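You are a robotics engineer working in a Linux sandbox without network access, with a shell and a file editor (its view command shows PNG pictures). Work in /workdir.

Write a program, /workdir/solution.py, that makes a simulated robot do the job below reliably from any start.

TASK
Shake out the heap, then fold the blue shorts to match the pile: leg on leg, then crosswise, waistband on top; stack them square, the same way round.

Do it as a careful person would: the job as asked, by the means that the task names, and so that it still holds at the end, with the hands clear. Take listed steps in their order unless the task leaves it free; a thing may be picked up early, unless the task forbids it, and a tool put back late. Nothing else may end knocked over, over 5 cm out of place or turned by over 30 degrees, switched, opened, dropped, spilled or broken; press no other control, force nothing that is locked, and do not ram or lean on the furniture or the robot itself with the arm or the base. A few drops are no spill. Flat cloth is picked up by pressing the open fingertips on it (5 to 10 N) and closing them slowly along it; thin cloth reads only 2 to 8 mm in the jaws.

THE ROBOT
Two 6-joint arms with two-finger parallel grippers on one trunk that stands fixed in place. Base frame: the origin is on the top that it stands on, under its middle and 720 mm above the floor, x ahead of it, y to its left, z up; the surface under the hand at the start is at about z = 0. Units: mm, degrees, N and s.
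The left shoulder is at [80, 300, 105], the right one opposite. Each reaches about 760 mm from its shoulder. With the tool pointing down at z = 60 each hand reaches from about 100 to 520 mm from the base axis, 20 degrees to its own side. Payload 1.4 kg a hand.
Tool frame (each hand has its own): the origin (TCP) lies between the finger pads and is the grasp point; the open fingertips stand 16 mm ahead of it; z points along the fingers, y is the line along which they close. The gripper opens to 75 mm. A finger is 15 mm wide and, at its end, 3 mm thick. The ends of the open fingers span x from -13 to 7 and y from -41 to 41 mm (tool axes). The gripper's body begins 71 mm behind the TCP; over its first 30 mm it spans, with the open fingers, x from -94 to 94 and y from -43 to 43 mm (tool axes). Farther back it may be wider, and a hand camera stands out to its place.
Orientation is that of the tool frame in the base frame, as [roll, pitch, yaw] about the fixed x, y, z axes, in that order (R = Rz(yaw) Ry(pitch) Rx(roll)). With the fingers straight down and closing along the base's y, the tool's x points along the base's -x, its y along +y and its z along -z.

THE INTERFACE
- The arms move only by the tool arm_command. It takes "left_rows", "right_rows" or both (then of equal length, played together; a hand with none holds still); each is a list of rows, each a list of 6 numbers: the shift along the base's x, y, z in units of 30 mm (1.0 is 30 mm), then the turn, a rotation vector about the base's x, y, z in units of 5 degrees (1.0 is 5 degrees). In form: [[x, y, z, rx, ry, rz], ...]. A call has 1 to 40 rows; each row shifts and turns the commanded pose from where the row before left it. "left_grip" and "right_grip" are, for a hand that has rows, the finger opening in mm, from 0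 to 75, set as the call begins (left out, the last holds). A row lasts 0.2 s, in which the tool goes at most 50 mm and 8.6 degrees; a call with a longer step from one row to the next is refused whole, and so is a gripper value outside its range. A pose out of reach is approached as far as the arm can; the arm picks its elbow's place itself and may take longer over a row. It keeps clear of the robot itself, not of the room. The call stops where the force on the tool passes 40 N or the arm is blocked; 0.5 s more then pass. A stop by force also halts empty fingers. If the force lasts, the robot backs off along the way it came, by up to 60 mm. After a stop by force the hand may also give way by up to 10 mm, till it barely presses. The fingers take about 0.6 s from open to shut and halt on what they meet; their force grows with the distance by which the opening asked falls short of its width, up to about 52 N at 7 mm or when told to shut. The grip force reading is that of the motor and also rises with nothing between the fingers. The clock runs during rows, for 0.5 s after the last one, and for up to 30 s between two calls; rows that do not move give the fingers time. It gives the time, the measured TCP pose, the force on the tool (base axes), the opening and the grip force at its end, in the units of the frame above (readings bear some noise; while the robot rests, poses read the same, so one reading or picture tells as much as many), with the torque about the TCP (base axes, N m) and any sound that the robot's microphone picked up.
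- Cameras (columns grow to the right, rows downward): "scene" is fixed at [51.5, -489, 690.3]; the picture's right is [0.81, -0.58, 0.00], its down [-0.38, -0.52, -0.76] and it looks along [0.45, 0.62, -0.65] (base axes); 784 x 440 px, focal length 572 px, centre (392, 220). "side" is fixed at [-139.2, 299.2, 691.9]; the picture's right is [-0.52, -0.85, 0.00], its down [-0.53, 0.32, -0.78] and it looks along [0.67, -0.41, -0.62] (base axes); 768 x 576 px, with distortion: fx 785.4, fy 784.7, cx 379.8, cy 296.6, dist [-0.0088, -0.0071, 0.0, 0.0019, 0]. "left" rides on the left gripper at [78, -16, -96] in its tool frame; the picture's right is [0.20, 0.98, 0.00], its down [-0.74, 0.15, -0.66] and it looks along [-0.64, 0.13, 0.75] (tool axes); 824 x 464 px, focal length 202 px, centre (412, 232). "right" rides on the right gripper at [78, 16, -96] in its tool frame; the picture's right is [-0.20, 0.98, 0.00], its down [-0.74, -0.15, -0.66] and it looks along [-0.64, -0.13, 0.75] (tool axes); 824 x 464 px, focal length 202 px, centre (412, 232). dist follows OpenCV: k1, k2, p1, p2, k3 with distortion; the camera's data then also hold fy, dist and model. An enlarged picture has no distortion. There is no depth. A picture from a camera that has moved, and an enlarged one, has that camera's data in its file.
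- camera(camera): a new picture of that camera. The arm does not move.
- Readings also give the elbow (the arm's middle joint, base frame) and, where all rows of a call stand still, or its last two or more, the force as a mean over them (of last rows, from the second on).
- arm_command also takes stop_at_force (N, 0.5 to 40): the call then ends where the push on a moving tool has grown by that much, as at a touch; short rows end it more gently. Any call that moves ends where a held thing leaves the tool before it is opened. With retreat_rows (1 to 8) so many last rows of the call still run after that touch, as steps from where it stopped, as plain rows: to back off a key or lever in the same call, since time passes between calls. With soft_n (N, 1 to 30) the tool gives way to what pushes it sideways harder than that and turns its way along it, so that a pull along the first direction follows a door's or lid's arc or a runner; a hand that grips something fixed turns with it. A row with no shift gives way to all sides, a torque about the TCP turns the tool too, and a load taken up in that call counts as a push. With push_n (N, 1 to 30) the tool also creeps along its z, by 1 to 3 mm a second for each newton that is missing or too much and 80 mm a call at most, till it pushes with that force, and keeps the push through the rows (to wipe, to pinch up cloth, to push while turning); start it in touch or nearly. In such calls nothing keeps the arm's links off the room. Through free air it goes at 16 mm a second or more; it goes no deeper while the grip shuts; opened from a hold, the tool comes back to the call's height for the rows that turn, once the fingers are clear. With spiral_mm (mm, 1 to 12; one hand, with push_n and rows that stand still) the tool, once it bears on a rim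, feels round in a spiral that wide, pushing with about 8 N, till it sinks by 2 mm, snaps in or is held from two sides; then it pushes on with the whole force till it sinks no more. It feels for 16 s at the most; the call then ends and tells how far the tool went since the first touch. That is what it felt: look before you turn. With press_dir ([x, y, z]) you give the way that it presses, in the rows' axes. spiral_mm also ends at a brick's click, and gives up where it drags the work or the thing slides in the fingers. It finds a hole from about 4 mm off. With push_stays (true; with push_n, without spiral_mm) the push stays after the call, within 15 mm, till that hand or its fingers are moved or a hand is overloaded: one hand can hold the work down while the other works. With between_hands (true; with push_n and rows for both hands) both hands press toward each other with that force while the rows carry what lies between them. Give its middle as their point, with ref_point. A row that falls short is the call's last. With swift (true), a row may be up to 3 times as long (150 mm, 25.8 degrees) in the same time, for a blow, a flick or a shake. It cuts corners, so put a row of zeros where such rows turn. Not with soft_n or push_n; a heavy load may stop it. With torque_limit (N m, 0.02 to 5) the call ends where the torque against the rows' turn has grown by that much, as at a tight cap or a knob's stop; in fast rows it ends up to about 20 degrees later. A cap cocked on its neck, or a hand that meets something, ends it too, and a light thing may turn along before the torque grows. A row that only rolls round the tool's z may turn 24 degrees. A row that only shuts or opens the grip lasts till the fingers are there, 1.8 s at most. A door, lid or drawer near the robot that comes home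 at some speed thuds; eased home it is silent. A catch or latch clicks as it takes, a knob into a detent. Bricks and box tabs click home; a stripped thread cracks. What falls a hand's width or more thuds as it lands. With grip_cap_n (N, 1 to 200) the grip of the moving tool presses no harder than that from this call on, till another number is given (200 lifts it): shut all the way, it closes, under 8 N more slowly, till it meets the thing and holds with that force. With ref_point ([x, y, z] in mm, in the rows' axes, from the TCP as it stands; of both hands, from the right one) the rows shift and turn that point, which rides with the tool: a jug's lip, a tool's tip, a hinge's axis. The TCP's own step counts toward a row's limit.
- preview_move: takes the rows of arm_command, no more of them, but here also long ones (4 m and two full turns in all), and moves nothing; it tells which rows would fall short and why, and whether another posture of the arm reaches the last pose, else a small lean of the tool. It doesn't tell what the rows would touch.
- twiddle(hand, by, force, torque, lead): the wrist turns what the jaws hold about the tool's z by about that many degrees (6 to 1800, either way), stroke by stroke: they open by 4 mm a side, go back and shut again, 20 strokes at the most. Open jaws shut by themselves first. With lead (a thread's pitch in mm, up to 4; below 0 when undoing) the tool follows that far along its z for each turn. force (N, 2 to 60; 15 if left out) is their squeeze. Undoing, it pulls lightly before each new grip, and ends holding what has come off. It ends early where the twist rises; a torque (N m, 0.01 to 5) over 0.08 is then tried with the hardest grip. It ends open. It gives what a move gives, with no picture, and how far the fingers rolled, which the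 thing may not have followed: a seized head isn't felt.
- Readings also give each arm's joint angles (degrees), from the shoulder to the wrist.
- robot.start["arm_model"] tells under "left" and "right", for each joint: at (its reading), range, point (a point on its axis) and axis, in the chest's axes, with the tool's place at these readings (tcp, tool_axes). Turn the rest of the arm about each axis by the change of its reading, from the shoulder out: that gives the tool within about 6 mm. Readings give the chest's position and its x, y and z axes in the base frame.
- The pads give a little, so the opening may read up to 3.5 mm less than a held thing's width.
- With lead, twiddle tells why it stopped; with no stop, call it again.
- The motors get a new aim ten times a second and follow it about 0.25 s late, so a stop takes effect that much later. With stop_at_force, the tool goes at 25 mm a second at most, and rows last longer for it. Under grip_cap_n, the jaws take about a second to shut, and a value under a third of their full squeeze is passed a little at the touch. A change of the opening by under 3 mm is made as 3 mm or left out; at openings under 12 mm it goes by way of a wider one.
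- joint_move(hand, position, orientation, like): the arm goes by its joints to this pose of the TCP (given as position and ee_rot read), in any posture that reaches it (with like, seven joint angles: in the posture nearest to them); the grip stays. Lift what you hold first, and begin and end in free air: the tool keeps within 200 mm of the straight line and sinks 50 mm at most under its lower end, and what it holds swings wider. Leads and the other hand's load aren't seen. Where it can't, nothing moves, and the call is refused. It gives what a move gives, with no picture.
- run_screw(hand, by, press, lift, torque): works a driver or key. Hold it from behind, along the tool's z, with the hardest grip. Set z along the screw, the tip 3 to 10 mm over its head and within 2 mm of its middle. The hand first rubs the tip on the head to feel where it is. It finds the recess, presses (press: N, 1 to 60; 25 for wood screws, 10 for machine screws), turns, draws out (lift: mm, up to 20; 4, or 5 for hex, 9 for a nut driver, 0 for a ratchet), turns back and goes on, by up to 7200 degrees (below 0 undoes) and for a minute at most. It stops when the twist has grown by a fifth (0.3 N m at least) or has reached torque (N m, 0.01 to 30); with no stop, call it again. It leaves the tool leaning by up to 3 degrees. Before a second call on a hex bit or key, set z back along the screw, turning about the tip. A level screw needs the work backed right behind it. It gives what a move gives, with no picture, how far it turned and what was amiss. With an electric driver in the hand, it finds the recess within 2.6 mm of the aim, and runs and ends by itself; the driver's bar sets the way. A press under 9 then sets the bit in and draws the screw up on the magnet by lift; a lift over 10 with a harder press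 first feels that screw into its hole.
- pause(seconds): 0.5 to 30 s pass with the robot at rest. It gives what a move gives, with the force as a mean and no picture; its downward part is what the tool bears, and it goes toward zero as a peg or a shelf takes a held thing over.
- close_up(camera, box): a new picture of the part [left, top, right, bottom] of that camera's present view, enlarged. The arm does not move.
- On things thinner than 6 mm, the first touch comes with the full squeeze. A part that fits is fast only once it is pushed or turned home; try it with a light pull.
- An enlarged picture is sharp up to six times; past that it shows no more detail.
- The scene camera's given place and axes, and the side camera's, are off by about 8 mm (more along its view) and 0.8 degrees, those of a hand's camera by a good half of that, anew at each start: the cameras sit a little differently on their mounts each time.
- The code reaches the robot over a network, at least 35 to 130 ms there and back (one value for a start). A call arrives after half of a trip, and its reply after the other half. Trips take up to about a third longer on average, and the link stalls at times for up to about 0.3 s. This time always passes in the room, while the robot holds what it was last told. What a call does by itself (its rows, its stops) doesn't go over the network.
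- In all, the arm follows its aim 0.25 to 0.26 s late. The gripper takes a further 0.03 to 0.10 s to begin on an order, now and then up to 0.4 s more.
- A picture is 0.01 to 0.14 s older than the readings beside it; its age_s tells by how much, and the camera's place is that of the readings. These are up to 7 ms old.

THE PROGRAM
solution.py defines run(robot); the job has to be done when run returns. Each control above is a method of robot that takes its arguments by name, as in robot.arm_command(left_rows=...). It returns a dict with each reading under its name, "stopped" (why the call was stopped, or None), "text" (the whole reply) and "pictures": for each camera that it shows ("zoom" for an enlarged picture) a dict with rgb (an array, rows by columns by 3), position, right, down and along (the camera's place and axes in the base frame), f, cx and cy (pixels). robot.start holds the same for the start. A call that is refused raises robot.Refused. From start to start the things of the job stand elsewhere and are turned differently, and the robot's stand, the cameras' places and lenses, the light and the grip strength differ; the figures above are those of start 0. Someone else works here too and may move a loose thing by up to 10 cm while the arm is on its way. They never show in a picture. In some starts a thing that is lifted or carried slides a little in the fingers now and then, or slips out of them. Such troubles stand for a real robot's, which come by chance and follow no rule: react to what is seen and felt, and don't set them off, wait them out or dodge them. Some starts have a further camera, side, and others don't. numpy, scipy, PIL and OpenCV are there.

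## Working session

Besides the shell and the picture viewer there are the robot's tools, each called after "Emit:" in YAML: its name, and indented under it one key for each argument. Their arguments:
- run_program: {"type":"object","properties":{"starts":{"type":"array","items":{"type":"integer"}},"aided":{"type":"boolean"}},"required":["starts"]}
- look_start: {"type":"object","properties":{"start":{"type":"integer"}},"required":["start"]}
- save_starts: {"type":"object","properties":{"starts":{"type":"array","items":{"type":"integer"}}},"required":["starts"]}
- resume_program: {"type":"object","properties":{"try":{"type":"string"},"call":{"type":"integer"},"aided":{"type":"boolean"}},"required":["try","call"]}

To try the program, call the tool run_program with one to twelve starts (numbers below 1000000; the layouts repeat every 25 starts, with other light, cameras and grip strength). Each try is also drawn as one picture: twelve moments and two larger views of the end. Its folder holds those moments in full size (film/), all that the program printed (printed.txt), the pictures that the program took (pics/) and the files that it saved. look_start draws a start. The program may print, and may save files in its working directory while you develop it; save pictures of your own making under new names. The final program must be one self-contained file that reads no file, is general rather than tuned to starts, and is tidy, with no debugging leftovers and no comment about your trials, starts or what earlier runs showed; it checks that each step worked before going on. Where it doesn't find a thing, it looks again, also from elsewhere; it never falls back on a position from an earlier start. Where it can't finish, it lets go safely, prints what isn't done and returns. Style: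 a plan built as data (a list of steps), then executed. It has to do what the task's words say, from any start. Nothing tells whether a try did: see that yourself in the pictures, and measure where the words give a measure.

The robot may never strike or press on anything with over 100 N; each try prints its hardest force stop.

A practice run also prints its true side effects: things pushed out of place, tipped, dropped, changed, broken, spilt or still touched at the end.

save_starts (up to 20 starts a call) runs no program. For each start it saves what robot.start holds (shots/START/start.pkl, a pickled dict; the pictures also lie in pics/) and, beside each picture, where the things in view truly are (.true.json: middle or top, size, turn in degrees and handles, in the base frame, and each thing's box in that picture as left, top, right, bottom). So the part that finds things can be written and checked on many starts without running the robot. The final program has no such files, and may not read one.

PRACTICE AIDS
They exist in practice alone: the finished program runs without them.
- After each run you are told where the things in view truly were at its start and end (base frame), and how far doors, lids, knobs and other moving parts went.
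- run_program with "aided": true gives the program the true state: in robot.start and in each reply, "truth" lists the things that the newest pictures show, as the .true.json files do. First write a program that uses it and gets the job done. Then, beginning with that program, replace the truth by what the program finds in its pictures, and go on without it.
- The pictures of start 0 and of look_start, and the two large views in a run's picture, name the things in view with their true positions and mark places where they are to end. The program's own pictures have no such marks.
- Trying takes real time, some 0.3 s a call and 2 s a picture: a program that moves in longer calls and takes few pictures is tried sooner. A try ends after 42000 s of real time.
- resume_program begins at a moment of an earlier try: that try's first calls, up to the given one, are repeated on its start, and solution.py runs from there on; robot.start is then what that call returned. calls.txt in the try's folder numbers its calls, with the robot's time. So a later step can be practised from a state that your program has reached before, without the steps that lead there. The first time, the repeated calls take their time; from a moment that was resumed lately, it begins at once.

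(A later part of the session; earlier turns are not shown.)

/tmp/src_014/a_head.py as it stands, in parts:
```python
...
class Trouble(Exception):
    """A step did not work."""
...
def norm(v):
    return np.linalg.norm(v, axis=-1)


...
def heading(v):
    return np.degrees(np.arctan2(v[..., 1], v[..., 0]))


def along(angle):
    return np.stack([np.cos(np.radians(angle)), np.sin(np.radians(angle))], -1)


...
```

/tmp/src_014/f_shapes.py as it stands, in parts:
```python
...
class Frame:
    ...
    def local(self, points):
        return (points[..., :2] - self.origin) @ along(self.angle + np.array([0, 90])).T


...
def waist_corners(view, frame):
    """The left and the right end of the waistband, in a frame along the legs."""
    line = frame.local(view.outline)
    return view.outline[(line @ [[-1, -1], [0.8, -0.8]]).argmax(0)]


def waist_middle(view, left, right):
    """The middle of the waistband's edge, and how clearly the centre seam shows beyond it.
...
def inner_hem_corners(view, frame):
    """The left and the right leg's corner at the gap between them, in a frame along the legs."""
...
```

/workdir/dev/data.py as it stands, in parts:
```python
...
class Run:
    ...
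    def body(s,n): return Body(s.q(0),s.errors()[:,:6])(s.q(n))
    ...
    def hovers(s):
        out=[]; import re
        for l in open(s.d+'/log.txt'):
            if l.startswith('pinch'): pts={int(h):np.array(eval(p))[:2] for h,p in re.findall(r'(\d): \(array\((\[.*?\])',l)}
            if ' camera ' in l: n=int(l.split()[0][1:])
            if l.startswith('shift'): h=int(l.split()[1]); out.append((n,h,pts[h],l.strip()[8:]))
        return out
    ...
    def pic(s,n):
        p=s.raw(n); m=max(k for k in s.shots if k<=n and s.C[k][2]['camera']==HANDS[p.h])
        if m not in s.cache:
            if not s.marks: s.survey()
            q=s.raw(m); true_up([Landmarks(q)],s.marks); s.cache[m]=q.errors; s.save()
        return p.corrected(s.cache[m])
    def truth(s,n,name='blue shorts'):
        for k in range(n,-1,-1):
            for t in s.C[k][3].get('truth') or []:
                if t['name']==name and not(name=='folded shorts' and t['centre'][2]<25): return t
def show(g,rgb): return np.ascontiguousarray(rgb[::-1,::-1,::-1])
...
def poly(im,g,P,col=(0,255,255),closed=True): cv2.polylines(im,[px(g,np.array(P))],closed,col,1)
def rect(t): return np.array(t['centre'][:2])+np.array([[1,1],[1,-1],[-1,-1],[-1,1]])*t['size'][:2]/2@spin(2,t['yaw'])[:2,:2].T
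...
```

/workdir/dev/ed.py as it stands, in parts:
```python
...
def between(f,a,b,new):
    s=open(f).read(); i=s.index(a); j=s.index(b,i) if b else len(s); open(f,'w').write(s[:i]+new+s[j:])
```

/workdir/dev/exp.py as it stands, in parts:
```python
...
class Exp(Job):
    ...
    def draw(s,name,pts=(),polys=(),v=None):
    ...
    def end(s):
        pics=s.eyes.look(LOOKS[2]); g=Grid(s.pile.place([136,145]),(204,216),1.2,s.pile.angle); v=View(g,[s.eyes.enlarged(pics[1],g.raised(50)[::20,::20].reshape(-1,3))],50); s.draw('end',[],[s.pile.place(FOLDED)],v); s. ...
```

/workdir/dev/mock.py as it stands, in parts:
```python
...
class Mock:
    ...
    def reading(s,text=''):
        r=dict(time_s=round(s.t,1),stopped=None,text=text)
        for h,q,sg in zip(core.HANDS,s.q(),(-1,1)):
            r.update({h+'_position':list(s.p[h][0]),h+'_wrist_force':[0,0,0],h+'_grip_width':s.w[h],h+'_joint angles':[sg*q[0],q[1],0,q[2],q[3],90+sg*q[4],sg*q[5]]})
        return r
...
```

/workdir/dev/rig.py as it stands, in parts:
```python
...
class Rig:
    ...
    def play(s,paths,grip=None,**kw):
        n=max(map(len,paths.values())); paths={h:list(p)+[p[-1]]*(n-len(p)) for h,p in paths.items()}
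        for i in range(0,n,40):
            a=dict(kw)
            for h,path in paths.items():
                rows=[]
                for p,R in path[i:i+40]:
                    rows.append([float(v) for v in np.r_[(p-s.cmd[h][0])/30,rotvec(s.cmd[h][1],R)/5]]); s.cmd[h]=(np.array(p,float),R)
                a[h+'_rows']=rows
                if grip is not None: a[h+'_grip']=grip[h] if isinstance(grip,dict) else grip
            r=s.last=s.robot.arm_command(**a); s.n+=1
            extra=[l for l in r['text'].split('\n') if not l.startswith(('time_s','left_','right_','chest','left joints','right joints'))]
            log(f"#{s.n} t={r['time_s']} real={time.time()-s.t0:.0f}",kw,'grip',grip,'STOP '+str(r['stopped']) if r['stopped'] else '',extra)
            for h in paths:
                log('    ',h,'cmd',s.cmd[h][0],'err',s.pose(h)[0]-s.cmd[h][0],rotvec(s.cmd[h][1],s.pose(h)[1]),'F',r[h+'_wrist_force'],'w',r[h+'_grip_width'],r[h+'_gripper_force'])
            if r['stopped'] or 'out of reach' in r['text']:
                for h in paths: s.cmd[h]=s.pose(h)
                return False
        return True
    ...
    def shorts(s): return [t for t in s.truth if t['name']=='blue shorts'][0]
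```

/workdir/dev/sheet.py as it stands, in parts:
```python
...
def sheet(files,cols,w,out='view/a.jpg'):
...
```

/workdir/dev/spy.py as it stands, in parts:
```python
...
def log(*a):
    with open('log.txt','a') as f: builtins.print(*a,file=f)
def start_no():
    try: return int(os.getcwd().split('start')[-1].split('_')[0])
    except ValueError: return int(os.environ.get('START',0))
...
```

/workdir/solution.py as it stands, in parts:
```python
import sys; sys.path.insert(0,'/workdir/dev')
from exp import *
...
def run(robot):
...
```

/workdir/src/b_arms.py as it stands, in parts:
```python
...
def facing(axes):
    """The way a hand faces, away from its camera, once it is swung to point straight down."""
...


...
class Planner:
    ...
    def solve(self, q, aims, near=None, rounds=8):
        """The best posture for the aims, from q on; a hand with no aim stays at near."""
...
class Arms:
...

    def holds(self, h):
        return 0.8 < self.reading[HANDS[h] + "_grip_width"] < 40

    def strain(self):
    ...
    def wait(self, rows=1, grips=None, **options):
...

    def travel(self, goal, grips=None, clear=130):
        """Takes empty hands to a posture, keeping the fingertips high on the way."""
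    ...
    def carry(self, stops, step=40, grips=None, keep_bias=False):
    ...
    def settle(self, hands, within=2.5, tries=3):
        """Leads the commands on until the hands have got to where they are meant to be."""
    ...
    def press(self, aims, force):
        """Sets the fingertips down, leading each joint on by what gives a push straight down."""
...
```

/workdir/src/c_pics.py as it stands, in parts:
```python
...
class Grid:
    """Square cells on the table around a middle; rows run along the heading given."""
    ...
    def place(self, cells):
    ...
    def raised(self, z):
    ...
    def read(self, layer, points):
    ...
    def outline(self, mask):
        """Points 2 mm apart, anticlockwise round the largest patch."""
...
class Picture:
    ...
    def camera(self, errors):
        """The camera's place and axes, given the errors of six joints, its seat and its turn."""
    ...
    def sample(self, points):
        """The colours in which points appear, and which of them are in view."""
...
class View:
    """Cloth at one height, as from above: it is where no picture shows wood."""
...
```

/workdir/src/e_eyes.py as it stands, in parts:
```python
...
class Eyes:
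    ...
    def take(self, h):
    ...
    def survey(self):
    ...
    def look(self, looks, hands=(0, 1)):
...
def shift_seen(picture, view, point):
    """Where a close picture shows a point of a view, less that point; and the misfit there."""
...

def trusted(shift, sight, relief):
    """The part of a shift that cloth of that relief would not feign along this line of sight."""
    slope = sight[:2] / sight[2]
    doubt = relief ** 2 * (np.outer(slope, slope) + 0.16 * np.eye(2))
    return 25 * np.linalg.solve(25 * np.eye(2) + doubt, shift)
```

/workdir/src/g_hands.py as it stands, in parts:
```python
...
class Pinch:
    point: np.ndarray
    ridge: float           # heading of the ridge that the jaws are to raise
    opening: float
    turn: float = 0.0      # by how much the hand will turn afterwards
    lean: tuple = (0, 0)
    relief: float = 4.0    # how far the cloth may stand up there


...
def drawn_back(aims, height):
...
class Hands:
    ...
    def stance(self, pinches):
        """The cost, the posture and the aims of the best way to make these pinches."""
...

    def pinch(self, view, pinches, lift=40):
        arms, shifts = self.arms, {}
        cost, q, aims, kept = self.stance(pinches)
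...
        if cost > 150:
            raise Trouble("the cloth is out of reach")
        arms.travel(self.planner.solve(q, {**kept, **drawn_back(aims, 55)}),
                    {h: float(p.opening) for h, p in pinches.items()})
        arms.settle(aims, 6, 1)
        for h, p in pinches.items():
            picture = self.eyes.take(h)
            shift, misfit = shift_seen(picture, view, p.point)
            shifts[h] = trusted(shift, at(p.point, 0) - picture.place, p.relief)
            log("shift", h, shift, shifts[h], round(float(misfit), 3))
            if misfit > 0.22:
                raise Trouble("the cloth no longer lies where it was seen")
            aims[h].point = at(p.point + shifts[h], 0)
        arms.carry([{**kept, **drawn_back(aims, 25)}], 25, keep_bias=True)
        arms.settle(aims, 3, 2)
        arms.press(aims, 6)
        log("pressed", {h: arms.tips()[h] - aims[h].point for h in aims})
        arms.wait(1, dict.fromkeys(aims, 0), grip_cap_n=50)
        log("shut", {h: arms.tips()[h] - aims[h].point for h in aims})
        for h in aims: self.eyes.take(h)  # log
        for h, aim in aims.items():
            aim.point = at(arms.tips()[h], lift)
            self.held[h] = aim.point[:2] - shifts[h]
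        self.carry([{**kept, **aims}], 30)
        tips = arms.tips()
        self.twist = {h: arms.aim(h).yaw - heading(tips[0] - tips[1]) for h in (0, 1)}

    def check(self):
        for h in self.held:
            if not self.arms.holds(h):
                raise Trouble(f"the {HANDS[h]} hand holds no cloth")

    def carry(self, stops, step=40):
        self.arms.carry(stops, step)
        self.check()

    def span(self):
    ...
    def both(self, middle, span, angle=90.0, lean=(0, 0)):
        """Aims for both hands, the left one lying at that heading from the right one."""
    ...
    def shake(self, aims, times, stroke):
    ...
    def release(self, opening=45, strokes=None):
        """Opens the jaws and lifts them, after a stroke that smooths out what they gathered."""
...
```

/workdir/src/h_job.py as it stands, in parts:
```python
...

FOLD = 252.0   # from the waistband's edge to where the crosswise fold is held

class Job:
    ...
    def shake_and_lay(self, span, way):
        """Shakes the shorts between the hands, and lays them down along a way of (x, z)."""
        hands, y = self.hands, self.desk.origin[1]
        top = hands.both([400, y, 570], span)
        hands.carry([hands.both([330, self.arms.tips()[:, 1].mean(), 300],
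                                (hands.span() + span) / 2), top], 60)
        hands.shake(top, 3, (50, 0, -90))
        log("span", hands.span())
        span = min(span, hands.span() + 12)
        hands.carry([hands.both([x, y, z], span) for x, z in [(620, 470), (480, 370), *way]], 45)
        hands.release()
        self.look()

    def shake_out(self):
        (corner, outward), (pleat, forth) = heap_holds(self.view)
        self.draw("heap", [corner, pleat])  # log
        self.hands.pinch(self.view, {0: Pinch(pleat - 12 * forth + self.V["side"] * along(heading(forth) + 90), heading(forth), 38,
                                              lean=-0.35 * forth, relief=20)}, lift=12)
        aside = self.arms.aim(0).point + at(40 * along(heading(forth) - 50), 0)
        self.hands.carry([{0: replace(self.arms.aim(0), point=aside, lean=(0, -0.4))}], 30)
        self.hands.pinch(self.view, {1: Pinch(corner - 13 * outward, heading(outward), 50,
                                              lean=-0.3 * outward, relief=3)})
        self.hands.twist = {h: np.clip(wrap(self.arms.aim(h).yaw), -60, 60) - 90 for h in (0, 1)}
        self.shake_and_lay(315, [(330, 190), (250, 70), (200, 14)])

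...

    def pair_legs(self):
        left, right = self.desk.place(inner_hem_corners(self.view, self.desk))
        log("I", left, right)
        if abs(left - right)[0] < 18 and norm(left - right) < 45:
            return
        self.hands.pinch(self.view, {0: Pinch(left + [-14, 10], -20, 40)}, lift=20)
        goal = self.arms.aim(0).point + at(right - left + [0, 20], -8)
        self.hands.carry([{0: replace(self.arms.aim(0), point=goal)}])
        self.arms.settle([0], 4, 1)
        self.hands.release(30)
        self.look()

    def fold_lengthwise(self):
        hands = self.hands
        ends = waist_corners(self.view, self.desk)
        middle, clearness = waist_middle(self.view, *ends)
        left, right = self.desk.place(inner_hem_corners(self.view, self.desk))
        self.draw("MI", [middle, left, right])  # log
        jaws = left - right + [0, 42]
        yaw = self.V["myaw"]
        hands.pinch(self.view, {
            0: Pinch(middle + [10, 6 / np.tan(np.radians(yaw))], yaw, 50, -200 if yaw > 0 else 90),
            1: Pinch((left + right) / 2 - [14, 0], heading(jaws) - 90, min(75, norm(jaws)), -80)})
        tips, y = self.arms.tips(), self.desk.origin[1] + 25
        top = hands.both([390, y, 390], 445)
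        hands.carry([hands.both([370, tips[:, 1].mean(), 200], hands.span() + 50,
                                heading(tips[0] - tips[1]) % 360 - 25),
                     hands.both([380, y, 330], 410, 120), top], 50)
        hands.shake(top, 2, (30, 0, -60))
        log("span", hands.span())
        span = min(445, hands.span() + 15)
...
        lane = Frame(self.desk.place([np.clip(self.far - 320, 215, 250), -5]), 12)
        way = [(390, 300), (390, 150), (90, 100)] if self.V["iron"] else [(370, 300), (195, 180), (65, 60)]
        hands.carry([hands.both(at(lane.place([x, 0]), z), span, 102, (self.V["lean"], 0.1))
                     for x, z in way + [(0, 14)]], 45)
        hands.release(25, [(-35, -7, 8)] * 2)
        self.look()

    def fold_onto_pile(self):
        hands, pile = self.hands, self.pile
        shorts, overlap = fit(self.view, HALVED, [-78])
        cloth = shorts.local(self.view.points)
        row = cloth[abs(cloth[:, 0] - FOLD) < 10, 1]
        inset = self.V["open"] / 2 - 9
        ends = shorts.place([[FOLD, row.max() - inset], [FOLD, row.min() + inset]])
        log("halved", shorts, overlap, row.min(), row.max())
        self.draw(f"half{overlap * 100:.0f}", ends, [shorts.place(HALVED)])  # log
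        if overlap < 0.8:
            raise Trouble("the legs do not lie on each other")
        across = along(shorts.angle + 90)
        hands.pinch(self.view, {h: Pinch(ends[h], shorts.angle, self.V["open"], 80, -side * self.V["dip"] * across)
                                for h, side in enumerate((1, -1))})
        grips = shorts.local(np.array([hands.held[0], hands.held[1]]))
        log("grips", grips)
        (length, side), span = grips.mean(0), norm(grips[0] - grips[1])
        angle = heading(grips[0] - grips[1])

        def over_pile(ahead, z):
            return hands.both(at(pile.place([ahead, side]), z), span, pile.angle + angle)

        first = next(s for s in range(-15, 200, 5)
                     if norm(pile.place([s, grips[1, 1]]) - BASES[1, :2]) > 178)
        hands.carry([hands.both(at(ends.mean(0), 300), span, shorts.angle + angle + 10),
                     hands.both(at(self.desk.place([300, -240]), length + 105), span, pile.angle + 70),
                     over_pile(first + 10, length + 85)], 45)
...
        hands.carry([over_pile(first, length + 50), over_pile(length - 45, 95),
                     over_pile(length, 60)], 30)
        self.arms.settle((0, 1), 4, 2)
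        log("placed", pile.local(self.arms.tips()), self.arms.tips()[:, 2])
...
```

```bash
cd /workdir && cat > /tmp/a.py <<'E'
import sys; sys.path.insert(0,'/workdir/dev')
from data import *
for s in [108,116,118,119,110,102,115,124,103,114,117]:
    R=Run('014',s); oc=lambda n:np.array(R.truth(n)['own_corners']+[R.truth(n)['neck']]); n=R.hovers()[1][0]; m=next(k for k,c in R.C.items() if c[2].get('right_grip')==0)
    rel=[k for k,c in R.C.items() if c[2].get('right_grip')==45]; sh=[k for k,c in R.C.items() if c[2].get('right_grip')==0]
    T=lambda k:R.body(k)[0]
    print(s,'W moved',oc(n)[3]-oc(15)[3],'tip-W',(T(m-1)[1]-oc(m-1)[3]).round(),"| hang: W'-L",(oc(rel[0]-2)[2]-T(rel[0]-2)[0]).round(),'laid',(oc(rel[0]-1)[2]-T(rel[0]-1)[0]).round(),'| 2nd: tips-W',(T(sh[1]-1)-oc(sh[1]-1)[2:4])[:,:2].round().ravel(),'n hang',(oc(rel[1]-2)[4]-T(rel[1]-2).mean(0)).round(),'laid',(oc(rel[1]-1)[4]-T(rel[1]-1).mean(0)).round())
R=Run('014',119)
for n in range(14,70): c=R.C[n]; print(n,c[1][:3],c[3].get('time_s'),len(c[2].get('left_rows',[])),end=' | ')
E
python3 /tmp/a.py
```

```text
108 W moved [0. 0. 0.] tip-W [11. -5.  2.] | hang: W'-L [-30. -20. -64.] laid [-15.  62. -15.] | 2nd: tips-W [ 15. -19.  12.   9.] n hang [-48.  20. -58.] laid [12. 14. -6.]
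116 W moved [0. 0. 0.] tip-W [ 2. -6.  5.] | hang: W'-L [  0.  31. -44.] laid [-15.  63.   7.] | 2nd: tips-W [ 13. -12.  18.  11.] n hang [-68.  35. -78.] laid [38. 20.  1.]
118 W moved [0. 0. 0.] tip-W [ 0. -5.  5.] | hang: W'-L [-26.  -7. -47.] laid [ -2.  61. -15.] | 2nd: tips-W [ 24. -13.  14.   3.] n hang [-26.  14. -76.] laid [ 59.  29. -10.]
119 W moved [-1.  0.  0.] tip-W [  3. -10.   5.] | hang: W'-L [ 22.  29. -49.] laid [ -9.  68. -10.] | 2nd: tips-W [ 15. -10.  12.  11.] n hang [-35.  10. -62.] laid [41.  7.  8.]
110 W moved [-1.  0.  0.] tip-W [ -3. -10.   3.] | hang: W'-L [ -8.   6. -61.] laid [  1.   9. -20.] | 2nd: tips-W [-3. 29. 15.  8.] n hang [ -73.   -2. -128.] laid [ 37. -12.  -6.]
102 W moved [1. 0. 0.] tip-W [12. -7.  8.] | hang: W'-L [ 13. -10. -46.] laid [ 47.  28. -17.] | 2nd: tips-W [-12.  -4.  18.   5.] n hang [ -46.  -83. -170.] laid [ 53. -77. -13.]
115 W moved [0. 0. 0.] tip-W [13. -9.  4.] | hang: W'-L [-30. -59. -54.] laid [ 21. -13. -20.] | 2nd: tips-W [-28.  11.  14.   4.] n hang [-17.  74. -21.] laid [ 1. 40. -7.]
124 W moved [0. 0. 0.] tip-W [ 5. -8.  2.] | hang: W'-L [ -5.  -7. -69.] laid [ 21.   6. -16.] | 2nd: tips-W [-24.  11.   9.   5.] n hang [-33.  31. -26.] laid [10. 17. -9.]
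103 W moved [0. 0. 0.] tip-W [-4. -7. -0.] | hang: W'-L [ -8. -17. -57.] laid [ 20.   7. -15.] | 2nd: tips-W [-8. 13.  9.  5.] n hang [-12.  41. -26.] laid [ -5.  40. -14.]
114 W moved [ 0. -1.  0.] tip-W [-1. -4.  2.] | hang: W'-L [-33. -32. -45.] laid [ 28. -46. -13.] | 2nd: tips-W [-13. -15.  11.   5.] n hang [-21.  83.  -8.] laid [-11.  78.   7.]
117 W moved [0. 0. 0.] tip-W [ 9. -6.  8.] | hang: W'-L [-27.  53. -30.] laid [ 14.  69. -15.] | 2nd: tips-W [ 10. -17.  18.   9.] n hang [-66.   6. -57.] laid [ 26. -11.  -6.]
14 clo None 0 | 15 clo None 0 | 16 arm 16.1 11 | 17 cam None 0 | 18 arm 17.6 3 | 19 arm 18.4 1 | 20 arm 20.0 5 | 21 arm 21.1 1 | 22 cam None 0 | 23 arm 22.1 2 | 24 arm 23.6 4 | 25 arm 26.7 11 | 26 arm 27.5 1 | 27 cam None 0 | 28 arm 29.2 5 | 29 arm 30.1 1 | 30 arm 30.9 1 | 31 arm 32.6 5 | 32 arm 38.2 1 | 33 cam None 0 | 34 arm 39.9 4 | 35 arm 44.1 15 | 36 arm 47.1 12 | 37 arm 53.6 28 | 38 arm 55.2 1 | 39 arm 56.6 4 | 40 arm 59.4 10 | 41 arm 60.3 1 | 42 cam None 0 | 43 cam None 0 | 44 clo None 0 | 45 clo None 0 | 46 arm 65.3 10 | 47 arm 66.1 1 | 48 cam None 0 | 49 cam None 0 | 50 arm 67.6 3 | 51 arm 68.5 1 | 52 arm 69.3 1 | 53 arm 70.9 5 | 54 arm 72.9 1 | 55 cam None 0 | 56 cam None 0 | 57 arm 74.4 3 | 58 arm 78.2 14 | 59 arm 81.2 12 | 60 arm 89.0 34 | 61 arm 90.5 1 | 62 arm 92.1 5 | 63 arm 95.2 11 | 64 arm 96.0 1 | 65 cam None 0 | 66 cam None 0 | 67 clo None 0 | 68 clo None 0 | 69 arm 101.4 12 | 
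```

View /workdir/runs/014_start116/film.png

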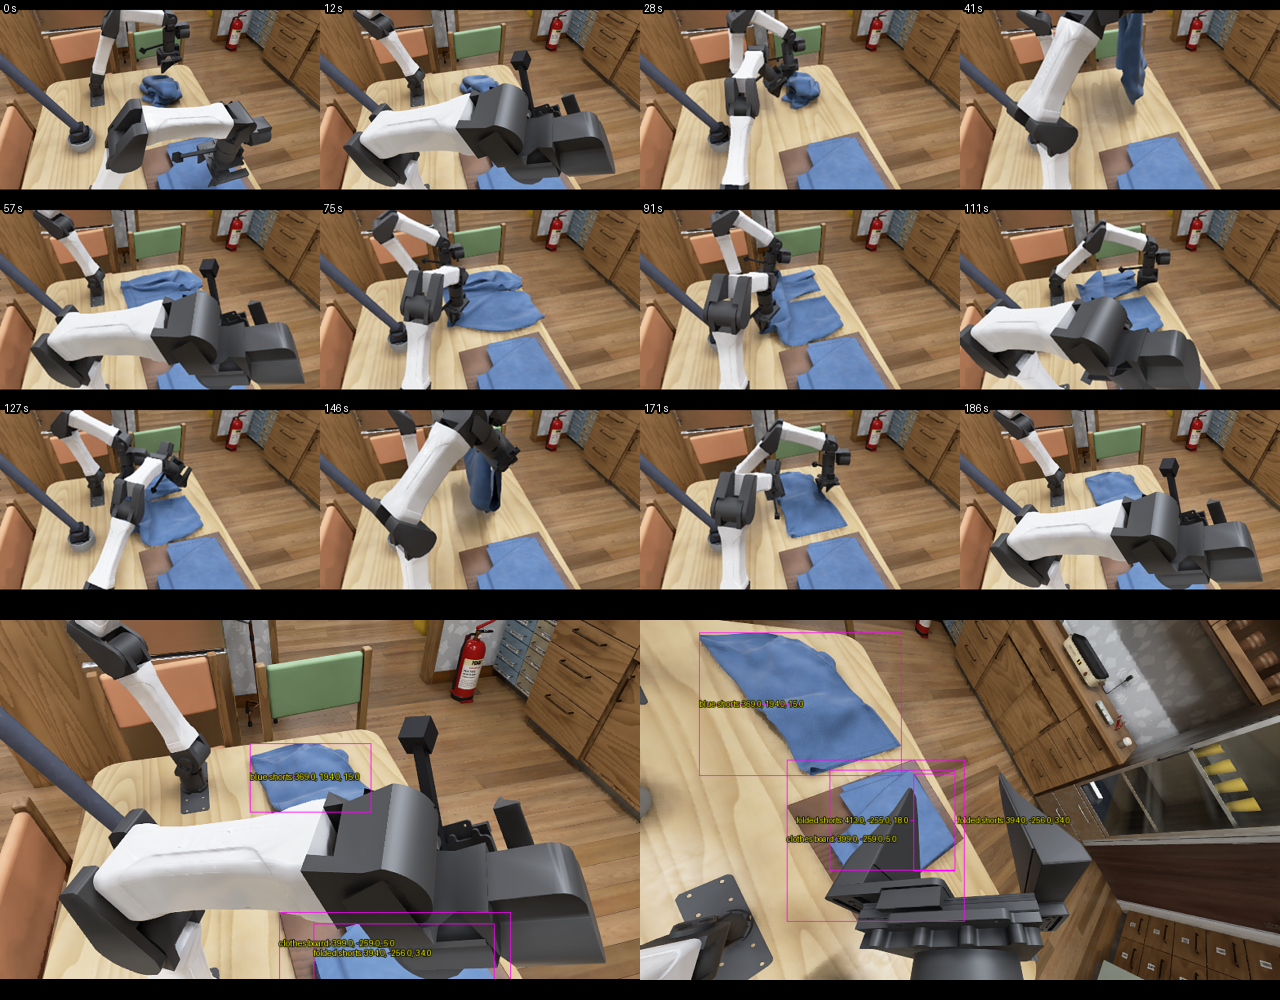

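```bash
cd /workdir && cat > /tmp/a.py <<'E'
import sys; sys.path.insert(0,'/workdir/dev')
from data import *; from sheet import *
R=Run('013',10); T=R.truth(7,'folded shorts'); P=[R.pic(k) for k in R.ref]; pile,ov=fit(View(Grid((250,-100),(500,700),3.),P,40),FOLDED); g=Grid(pile.place([136,145]),(200,200),.7,pile.angle); ims=[]
for p,z in((P[3],40),(R.pic(R.zooms[-1]),52)):
    im=show(g,p.sample(g.raised(z))[0]); poly(im,g,pile.place(FOLDED)); poly(im,g,rect(T),(0,0,255)); ims.append(im); print(p.place)
t=R.truth(R.zooms[-1]); print(T,t,pile.local(np.array(t['own_corners']+[t['neck']])))
ks=[k for k in R.zooms if k<100][-2:]; v=View(Grid((400,115),(340,300),2.),[R.pic(k) for k in ks]); f,ov=fit(v,HALVED,[-78]); g=Grid(f.place([235,140]),(285,285),1.,f.angle); im=show(g,v.pictures[0].sample(g.raised(3))[0]); poly(im,g,f.place(HALVED)); ims.append(im); t=R.truth(ks[-1]); print(f.local(np.array(t['own_corners']+[t['neck']])),f.local(R.body(103)[0]))
sheet(ims,3,571)
E
python3 /tmp/a.py; grep -n "FOLD\|L=" runs/013_start10/solution.py | cut -c1-250
```

```text
[ 154.3 -133.9  531.5]
[ 272.6 -490.4  435.9]
{'name': 'folded shorts', 'centre': [450.0, -295.0, 34.0], 'size': [317.0, 278.0, 16.0], 'yaw': 93.0, 'tilt': 0, 'foot_top_z': [26.0, 42.0]} {'name': 'blue shorts', 'centre': [466.0, -299.0, 54.0], 'corners': [[592.0, -141.0, 48.0], [310.0, -228.0, 53.0], [309.0, -405.0, 55.0], [572.0, -433.0, 52.0]], 'top_z': 79.0, 'own_corners': [[419.0, -175.0, 59.0], [425.0, -155.0, 54.0], [309.0, -231.0, 62.0], [299.0, -262.0, 52.0]], 'lies_open': 0.31, 'neck': [325.0, -390.0, 50.0]} [[108.8 263.8]
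 [115.5 283.6]
 [ -3.1 211.8]
 [-14.2 181.1]
 [  7.1  52.3]]
[[457.3 252. ]
 [493.2 256.5]
 [ 17.7 180.2]
 [  2.7 141.8]
 [ 46.1  16.3]] [[270.9 221.3]
 [271.1  19. ]]
46:    h.pinch(v,{i:Pinch(ends[i],f.angle,[50,44][i],80) for i in(0,1)}); log('span',h.span(),hi-lo-31); span=hi-lo-31; L=258
54:    pics=e.e.look(LOOKS[2]); g=Grid(e.pile.place([136,145]),(255,270),1.5,e.pile.angle); v=View(g,[e.e.enlarged(pics[1],g.raised(50)[::20,::20].reshape(-1,3))],50); e.draw(v,'end',[],[e.pile.place(FOLDED)]); e.e.take('scene')
```

View /workdir/view/a.jpg

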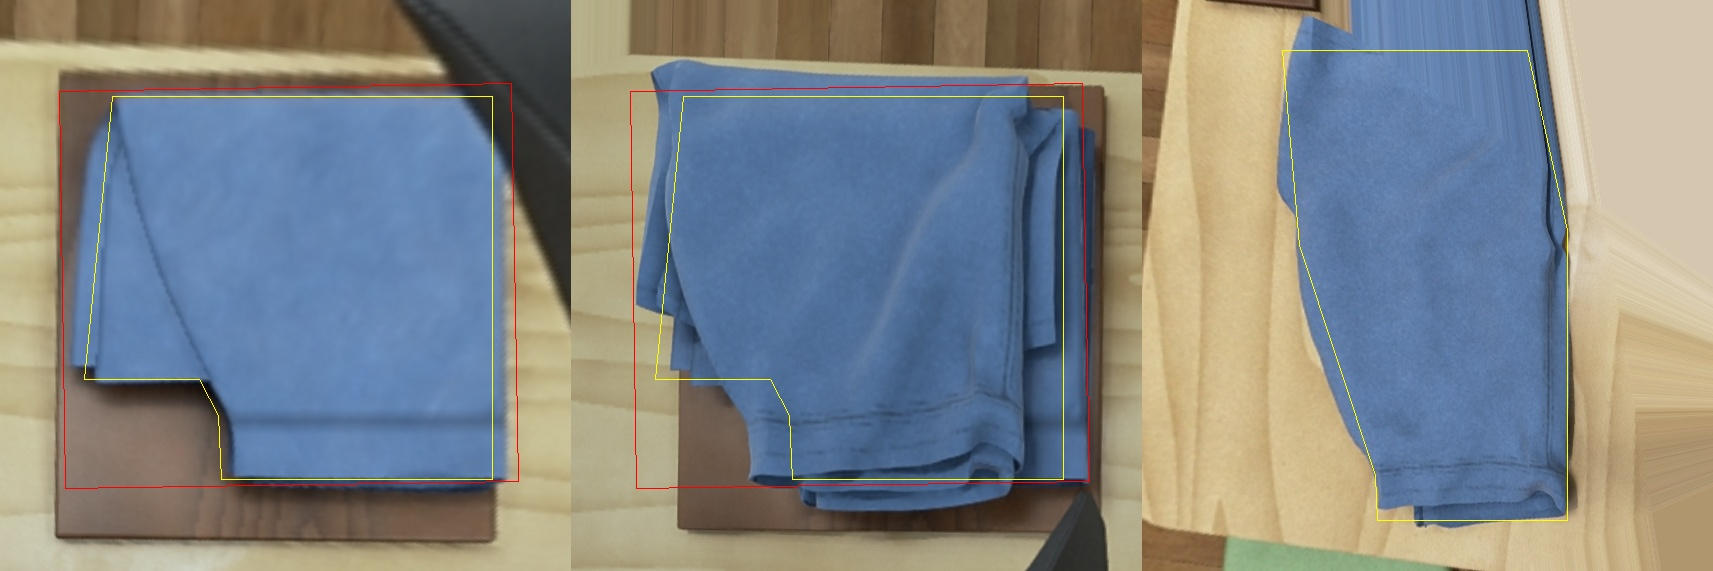

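```bash
cd /workdir && python3 - <<'E'
import sys,re; sys.path.insert(0,'dev'); from ed import *
f='src/g_hands.py'
sub(f,'''    relief: float = 4.0    # how far the cloth may stand up there
''','''    least: float = 1.5     # what the jaws read at least when they have all the layers
''')
between(f,'    def pinch(self','    def check(self','''    def pinch(self, view, pinches, lift=40):
        arms = self.arms
        cost, q, aims, kept = self.stance(pinches)
        log("pinch", round(cost, 1), q.round().tolist(), {h: (a.point.round(), round(a.yaw), round(facing(arms.body(q)[1][h]))) for h, a in aims.items()})
        if cost > 150:
            raise Trouble("the cloth is out of reach")
        arms.travel(self.planner.solve(q, {**kept, **drawn_back(aims, 55)}),
                    {h: float(p.opening) for h, p in pinches.items()})
        for h, p in pinches.items():
            shift, misfit = shift_seen(self.eyes.take(h), view, p.point)
            log("shift", h, shift, round(float(misfit), 3))
            if misfit > 0.22:
                raise Trouble("the cloth no longer lies where it was seen")
        arms.carry([{**kept, **drawn_back(aims, 25)}], 25, keep_bias=True)
        arms.settle(aims, 2, 2)
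        thin, pressed = aims, 0
        for force in self.V["forces"]:
            if pressed:
                arms.wait(1, {h: float(pinches[h].opening) for h in thin})
            arms.press(thin, force - pressed)
            log("pressed", {h: arms.tips()[h] - aims[h].point for h in thin})
            self.shut({h: pinches[h].opening for h in thin})
            log("TRY", force, {h: (pinches[h].least, round(pinches[h].opening), arms.width(h), arms.tips()[h] - aims[h].point) for h in thin})
            for h in thin: self.eyes.take(h) if pinches[h].least > 2 else 0  # log
            thin, pressed = {h: aims[h] for h in thin if arms.width(h) < pinches[h].least}, force
            if not thin:
                break
        for h, aim in aims.items():
            aim.point = at(arms.tips()[h], lift)
            self.held[h] = aim.point[:2]
        self.carry([{**kept, **aims}], 30)
        tips = arms.tips()
        self.twist = {h: arms.aim(h).yaw - heading(tips[0] - tips[1]) for h in (0, 1)}

    def shut(self, openings):
        arms, mode = self.arms, self.V["shut"]
        if mode == "steps":
            for part in (0.75, 0.5, 0.27):
                arms.wait(1, {h: max(12.0, part * opening) for h, opening in openings.items()})
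        elif mode != "fast":
            arms.wait(1, dict.fromkeys(openings, 0), grip_cap_n=mode)
        arms.wait(1, dict.fromkeys(openings, 0), grip_cap_n=200)

''')
sub('src/b_arms.py','''    def holds(self, h):
        return 0.8 < self.reading[HANDS[h] + "_grip_width"] < 40
''','''    def width(self, h):
        return self.reading[HANDS[h] + "_grip_width"]
''')
sub(f,'if not self.arms.holds(h):','if not 0.8 < self.arms.width(h) < 40:')
s=open('src/e_eyes.py').read(); open('src/e_eyes.py','w').write(s[:s.index('def trusted')])
f='src/h_job.py'
sub(f,'FOLD = 252.0 ','FOLD = 268.0 ')
sub(f,'''*way]], 45)
        hands.release()
        self.look()
''','''*way]], 45)
''')
sub(f,'''pleat - 12 * forth + self.V["side"] * along(heading(forth) + 90), heading(forth), 38,
                                              lean=-0.35 * forth, relief=20)''','''pleat - 12 * forth, heading(forth), 38,
                                              lean=-0.35 * forth)''')
sub(f,'corner - 13 * outward','corner - 18 * outward'); sub(f,', relief=3)',')')
between(f,'        self.shake_and_lay(315','    def pair_legs','''        self.shake_and_lay(300, [(330, 190), (250, 70), (200, 14)])
        left = self.arms.aim(0)
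        self.hands.carry([{0: replace(left, point=left.point + [10, -self.V["peel"], 0])}])
        self.hands.release()
        self.look()

    def spread(self, corners=None):
        corners = waist_corners(self.view, self.desk) if corners is None else corners
        ridge, ahead, inward = self.V["corner"]
        self.hands.pinch(self.view, {h: Pinch(corners[h] + [ahead, -inward * side], -ridge * side, 40)
                                     for h, side in enumerate((1, -1))})
        self.shake_and_lay(380, [(330, 300), (240, 285), (250, 245), (345, 160), (205, 25), (175, 14)])
        self.hands.release()
        self.look()

''')
between(f,'    def fold_lengthwise(self):','        tips, y = self.arms.tips()','''    def fold_lengthwise(self, inset=35):
        hands = self.hands
        ends = waist_corners(self.view, self.desk)
        middle, clearness = waist_middle(self.view, *ends)
        left, right = self.desk.place(inner_hem_corners(self.view, self.desk))
        self.draw("MI", [middle, left, right])  # log
        jaws = left - right + [0, 46]
        hands.pinch(self.view, {
            0: Pinch(middle + [inset, 0], 0, self.V["open"], -90, least=3.5),
            1: Pinch((left + right) / 2 - [20, 0], heading(jaws) - 90, min(75, norm(jaws)), -80,
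                     least=3.5)})
''')
between(f,'        top = hands.both([390, y, 390], 445)','        hands.release(25','''        span = 470 - inset - 20 + 12
        top = hands.both([390, y, 390], span)
        hands.carry([hands.both([370, tips[:, 1].mean(), 200], hands.span() + 50,
                                heading(tips[0] - tips[1]) % 360 - 25),
                     hands.both([380, y, 330], span - 35, 120), top], 50)
        hands.shake(top, 2, (30, 0, -60))
        log("span", hands.span())
        span = min(span, hands.span() + 15)
        for c in (0, 1): self.eyes.take(c)  # log
        lane = Frame(self.desk.place([np.clip(self.far - 320, 215, 250), -15]), 12)
        hands.carry([hands.both(at(lane.place([x, 0]), z), span, 102, (0.8, 0.1))
                     for x, z in [(390, 300), (390, 150), (90, 100), (0, 14)]], 45)
''')
between(f,'        inset = self.V["open"] / 2 - 9','        angle = heading(grips','''        ends = shorts.place([[FOLD, row.max() - 24], [FOLD, row.min() + 18]])
        log("halved", shorts, overlap, row.min(), row.max())
        self.draw(f"half{overlap * 100:.0f}", ends, [shorts.place(HALVED)])  # log
        if overlap < 0.7:
            raise Trouble("the legs do not lie on each other")
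        hands.pinch(self.view, {h: Pinch(ends[h], shorts.angle, self.V["open"], 80, least=6.5)
                                for h in (0, 1)})
        grips = shorts.local(np.array([hands.held[0], hands.held[1]]))
        log("grips", grips)
        (length, side), span = grips.mean(0) - [0.4 * self.V["open"], 8], norm(grips[0] - grips[1])
''')
between(f,'        hands.carry([hands.both(at(ends.mean(0), 300)',None,'''        top = hands.both(at(ends.mean(0), 340), span, shorts.angle + angle + 10)
        hands.carry([top], 50)
        if self.V["shake"]:
            hands.shake(top, 2, (0, 0, -50))
        hands.carry([hands.both(at(self.desk.place([300, -240]), length + 115), span, pile.angle + 70),
                     over_pile(first + 10, length + 95)], 45)
        for c in (0, 1): self.eyes.take(c)  # log
        hands.carry([over_pile(first, length + 50), over_pile(length - 45, 95),
                     over_pile(length, 56)], 30)
        self.arms.settle((0, 1), 3, 2)
        log("placed", pile.local(self.arms.tips()), self.arms.tips()[:, 2])
        for c in (0, 1): self.eyes.take(c)  # log
        hands.release(25, [at(self.V["brush"] * along(pile.angle), 6)] * 2)


''')
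sub('dev/exp.py',"; s.eyes.take('scene')","; s.r.camera(camera='scene')")
sub('dev/spy.py',"""w{r[h+'_grip_width']}\"""","""w{r[h+'_grip_width']}/{r[h+'_gripper_force']:.0f}\"""")
sub('dev/spy.py',"""'STOP '+str""","""'n%s'%np.int32(s.truth.get('blue shorts',{}).get('neck',[])),'STOP '+str""")
E
cat > solution.py <<'E'
import sys; sys.path.insert(0,'/workdir/dev')
from exp import *
STARTS=[125,129,130,131,132,134,135,136,140,142,145,148]
def run(robot):
    k=STARTS.index(start_no()); j=Exp(robot)
    V=dict(shut=['fast','steps',7,25][k%4],open=[75,75,56][k%3],forces=(5,9,14,19),peel=[70,100][k//6],corner=[(90,10,8),(0,14,0)][k//2%2],shake=k//3%2,brush=[25,45][k%2]); log('VARIANT',V)
    j.V=j.hands.V=dict(V,shut=['fast',25][k%2],forces=(6,11))
    def attempt(f,*a):
        try: f(*a); return True
        except Trouble as t: log('TROUBLE',t); print(t); j.hands.release(); j.look()
    j.survey(); attempt(j.shake_out) or attempt(j.shake_out)
    for n in range(3):
        oc=j.oc()[:,:2]; ends=waist_corners(j.view,j.desk); j.draw(f'spread{n}',ends)
        if n and norm(oc[2]-oc[3])>[0,300,220][n] and oc[:2,0].min()>380: break
        if n==2: return
        if norm(ends[0]-oc[2])>50 or norm(ends[0]-oc[1])<150: ends[0]=j.view.outline[norm(j.view.outline-oc[2]).argmin()]; log('AID')
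        attempt(j.spread,ends)
    attempt(j.pair_legs); j.V=j.hands.V=V
    attempt(j.fold_lengthwise,float(np.clip(j.oc()[4,0]-waist_middle(j.view,*waist_corners(j.view,j.desk))[0][0]+15,30,70))) and attempt(j.fold_onto_pile) and j.end()
E
cat dev/mk.sh; sh dev/mk.sh 125 129 130 131 132 134 135 136 140 142 145 148 2>&1 | cut -c1-200
```

```text
for s in "$@"; do python3 dev/mock2.py $s; echo == $s; grep -v "camera\|shift\|pressed\|shut" /tmp/mock/log.txt | awk '/TROUBLE/{print;next} /^pinch/{if($2>6)print;next} {for(i=1;i<=NF;i++) if($i=="fault" && ($(i+1)>100 || $(i+3)>28)) print}' | sed 's/F\[0 0 0\]//g' | cut -c1-240; done
Traceback (most recent call last):
  File "/workdir/dev/mock2.py", line 5, in <module>
    m=Mock(int(sys.argv[1])%25)
  File "/workdir/dev/mock.py", line 10, in __init__
    s.truth=s.start['truth']=sum([json.load(open(f))['things'] for f in glob.glob(f'/workdir/shots/{n}/pics/*.true.json')],[]); s.pl=core.Planner()
                                                                                                                                     ~~~~~~~~~~~~^^
TypeError: Planner.__init__() missing 1 required positional argument: 'body'
== 125
Traceback (most recent call last):
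  File "/workdir/dev/mock2.py", line 5, in <module>
    m=Mock(int(sys.argv[1])%25)
  File "/workdir/dev/mock.py", line 10, in __init__
    s.truth=s.start['truth']=sum([json.load(open(f))['things'] for f in glob.glob(f'/workdir/shots/{n}/pics/*.true.json')],[]); s.pl=core.Planner()
                                                                                                                                     ~~~~~~~~~~~~^^
TypeError: Planner.__init__() missing 1 required positional argument: 'body'
== 129
Traceback (most recent call last):
  File "/workdir/dev/mock2.py", line 5, in <module>
    m=Mock(int(sys.argv[1])%25)
  File "/workdir/dev/mock.py", line 10, in __init__
    s.truth=s.start['truth']=sum([json.load(open(f))['things'] for f in glob.glob(f'/workdir/shots/{n}/pics/*.true.json')],[]); s.pl=core.Planner()
                                                                                                                                     ~~~~~~~~~~~~^^
TypeError: Planner.__init__() missing 1 required positional argument: 'body'
== 130
Traceback (most recent call last):
  File "/workdir/dev/mock2.py", line 5, in <module>
    m=Mock(int(sys.argv[1])%25)
  File "/workdir/dev/mock.py", line 10, in __init__
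    s.truth=s.start['truth']=sum([json.load(open(f))['things'] for f in glob.glob(f'/workdir/shots/{n}/pics/*.true.json')],[]); s.pl=core.Planner()
                                                                                                                                     ~~~~~~~~~~~~^^
TypeError: Planner.__init__() missing 1 required positional argument: 'body'
== 131
Traceback (most recent call last):
  File "/workdir/dev/mock2.py", line 5, in <module>
    m=Mock(int(sys.argv[1])%25)
  File "/workdir/dev/mock.py", line 10, in __init__
    s.truth=s.start['truth']=sum([json.load(open(f))['things'] for f in glob.glob(f'/workdir/shots/{n}/pics/*.true.json')],[]); s.pl=core.Planner()
                                                                                                                                     ~~~~~~~~~~~~^^
TypeError: Planner.__init__() missing 1 required positional argument: 'body'
== 132
Traceback (most recent call last):
  File "/workdir/dev/mock2.py", line 5, in <module>
    m=Mock(int(sys.argv[1])%25)
  File "/workdir/dev/mock.py", line 10, in __init__
    s.truth=s.start['truth']=sum([json.load(open(f))['things'] for f in glob.glob(f'/workdir/shots/{n}/pics/*.true.json')],[]); s.pl=core.Planner()
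                                                                                                                                     ~~~~~~~~~~~~^^
TypeError: Planner.__init__() missing 1 required positional argument: 'body'
== 134
Traceback (most recent call last):
  File "/workdir/dev/mock2.py", line 5, in <module>
    m=Mock(int(sys.argv[1])%25)
  File "/workdir/dev/mock.py", line 10, in __init__
    s.truth=s.start['truth']=sum([json.load(open(f))['things'] for f in glob.glob(f'/workdir/shots/{n}/pics/*.true.json')],[]); s.pl=core.Planner()
                                                                                                                                     ~~~~~~~~~~~~^^
TypeError: Planner.__init__() missing 1 required positional argument: 'body'
== 135
Traceback (most recent call last):
  File "/workdir/dev/mock2.py", line 5, in <module>
    m=Mock(int(sys.argv[1])%25)
  File "/workdir/dev/mock.py", line 10, in __init__
    s.truth=s.start['truth']=sum([json.load(open(f))['things'] for f in glob.glob(f'/workdir/shots/{n}/pics/*.true.json')],[]); s.pl=core.Planner()
                                                                                                                                     ~~~~~~~~~~~~^^
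TypeError: Planner.__init__() missing 1 required positional argument: 'body'
== 136
Traceback (most recent call last):
  File "/workdir/dev/mock2.py", line 5, in <module>
    m=Mock(int(sys.argv[1])%25)
  File "/workdir/dev/mock.py", line 10, in __init__
    s.truth=s.start['truth']=sum([json.load(open(f))['things'] for f in glob.glob(f'/workdir/shots/{n}/pics/*.true.json')],[]); s.pl=core.Planner()
                                                                                                                                     ~~~~~~~~~~~~^^
TypeError: Planner.__init__() missing 1 required positional argument: 'body'
== 140
Traceback (most recent call last):
  File "/workdir/dev/mock2.py", line 5, in <module>
    m=Mock(int(sys.argv[1])%25)
  File "/workdir/dev/mock.py", line 10, in __init__
    s.truth=s.start['truth']=sum([json.load(open(f))['things'] for f in glob.glob(f'/workdir/shots/{n}/pics/*.true.json')],[]); s.pl=core.Planner()
                                                                                                                                     ~~~~~~~~~~~~^^
TypeError: Planner.__init__() missing 1 required positional argument: 'body'
== 142
Traceback (most recent call last):
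  File "/workdir/dev/mock2.py", line 5, in <module>
    m=Mock(int(sys.argv[1])%25)
  File "/workdir/dev/mock.py", line 10, in __init__
    s.truth=s.start['truth']=sum([json.load(open(f))['things'] for f in glob.glob(f'/workdir/shots/{n}/pics/*.true.json')],[]); s.pl=core.Planner()
                                                                                                                                     ~~~~~~~~~~~~^^
TypeError: Planner.__init__() missing 1 required positional argument: 'body'
== 145
Traceback (most recent call last):
  File "/workdir/dev/mock2.py", line 5, in <module>
    m=Mock(int(sys.argv[1])%25)
  File "/workdir/dev/mock.py", line 10, in __init__
    s.truth=s.start['truth']=sum([json.load(open(f))['things'] for f in glob.glob(f'/workdir/shots/{n}/pics/*.true.json')],[]); s.pl=core.Planner()
                                                                                                                                     ~~~~~~~~~~~~^^
TypeError: Planner.__init__() missing 1 required positional argument: 'body'
== 148
```

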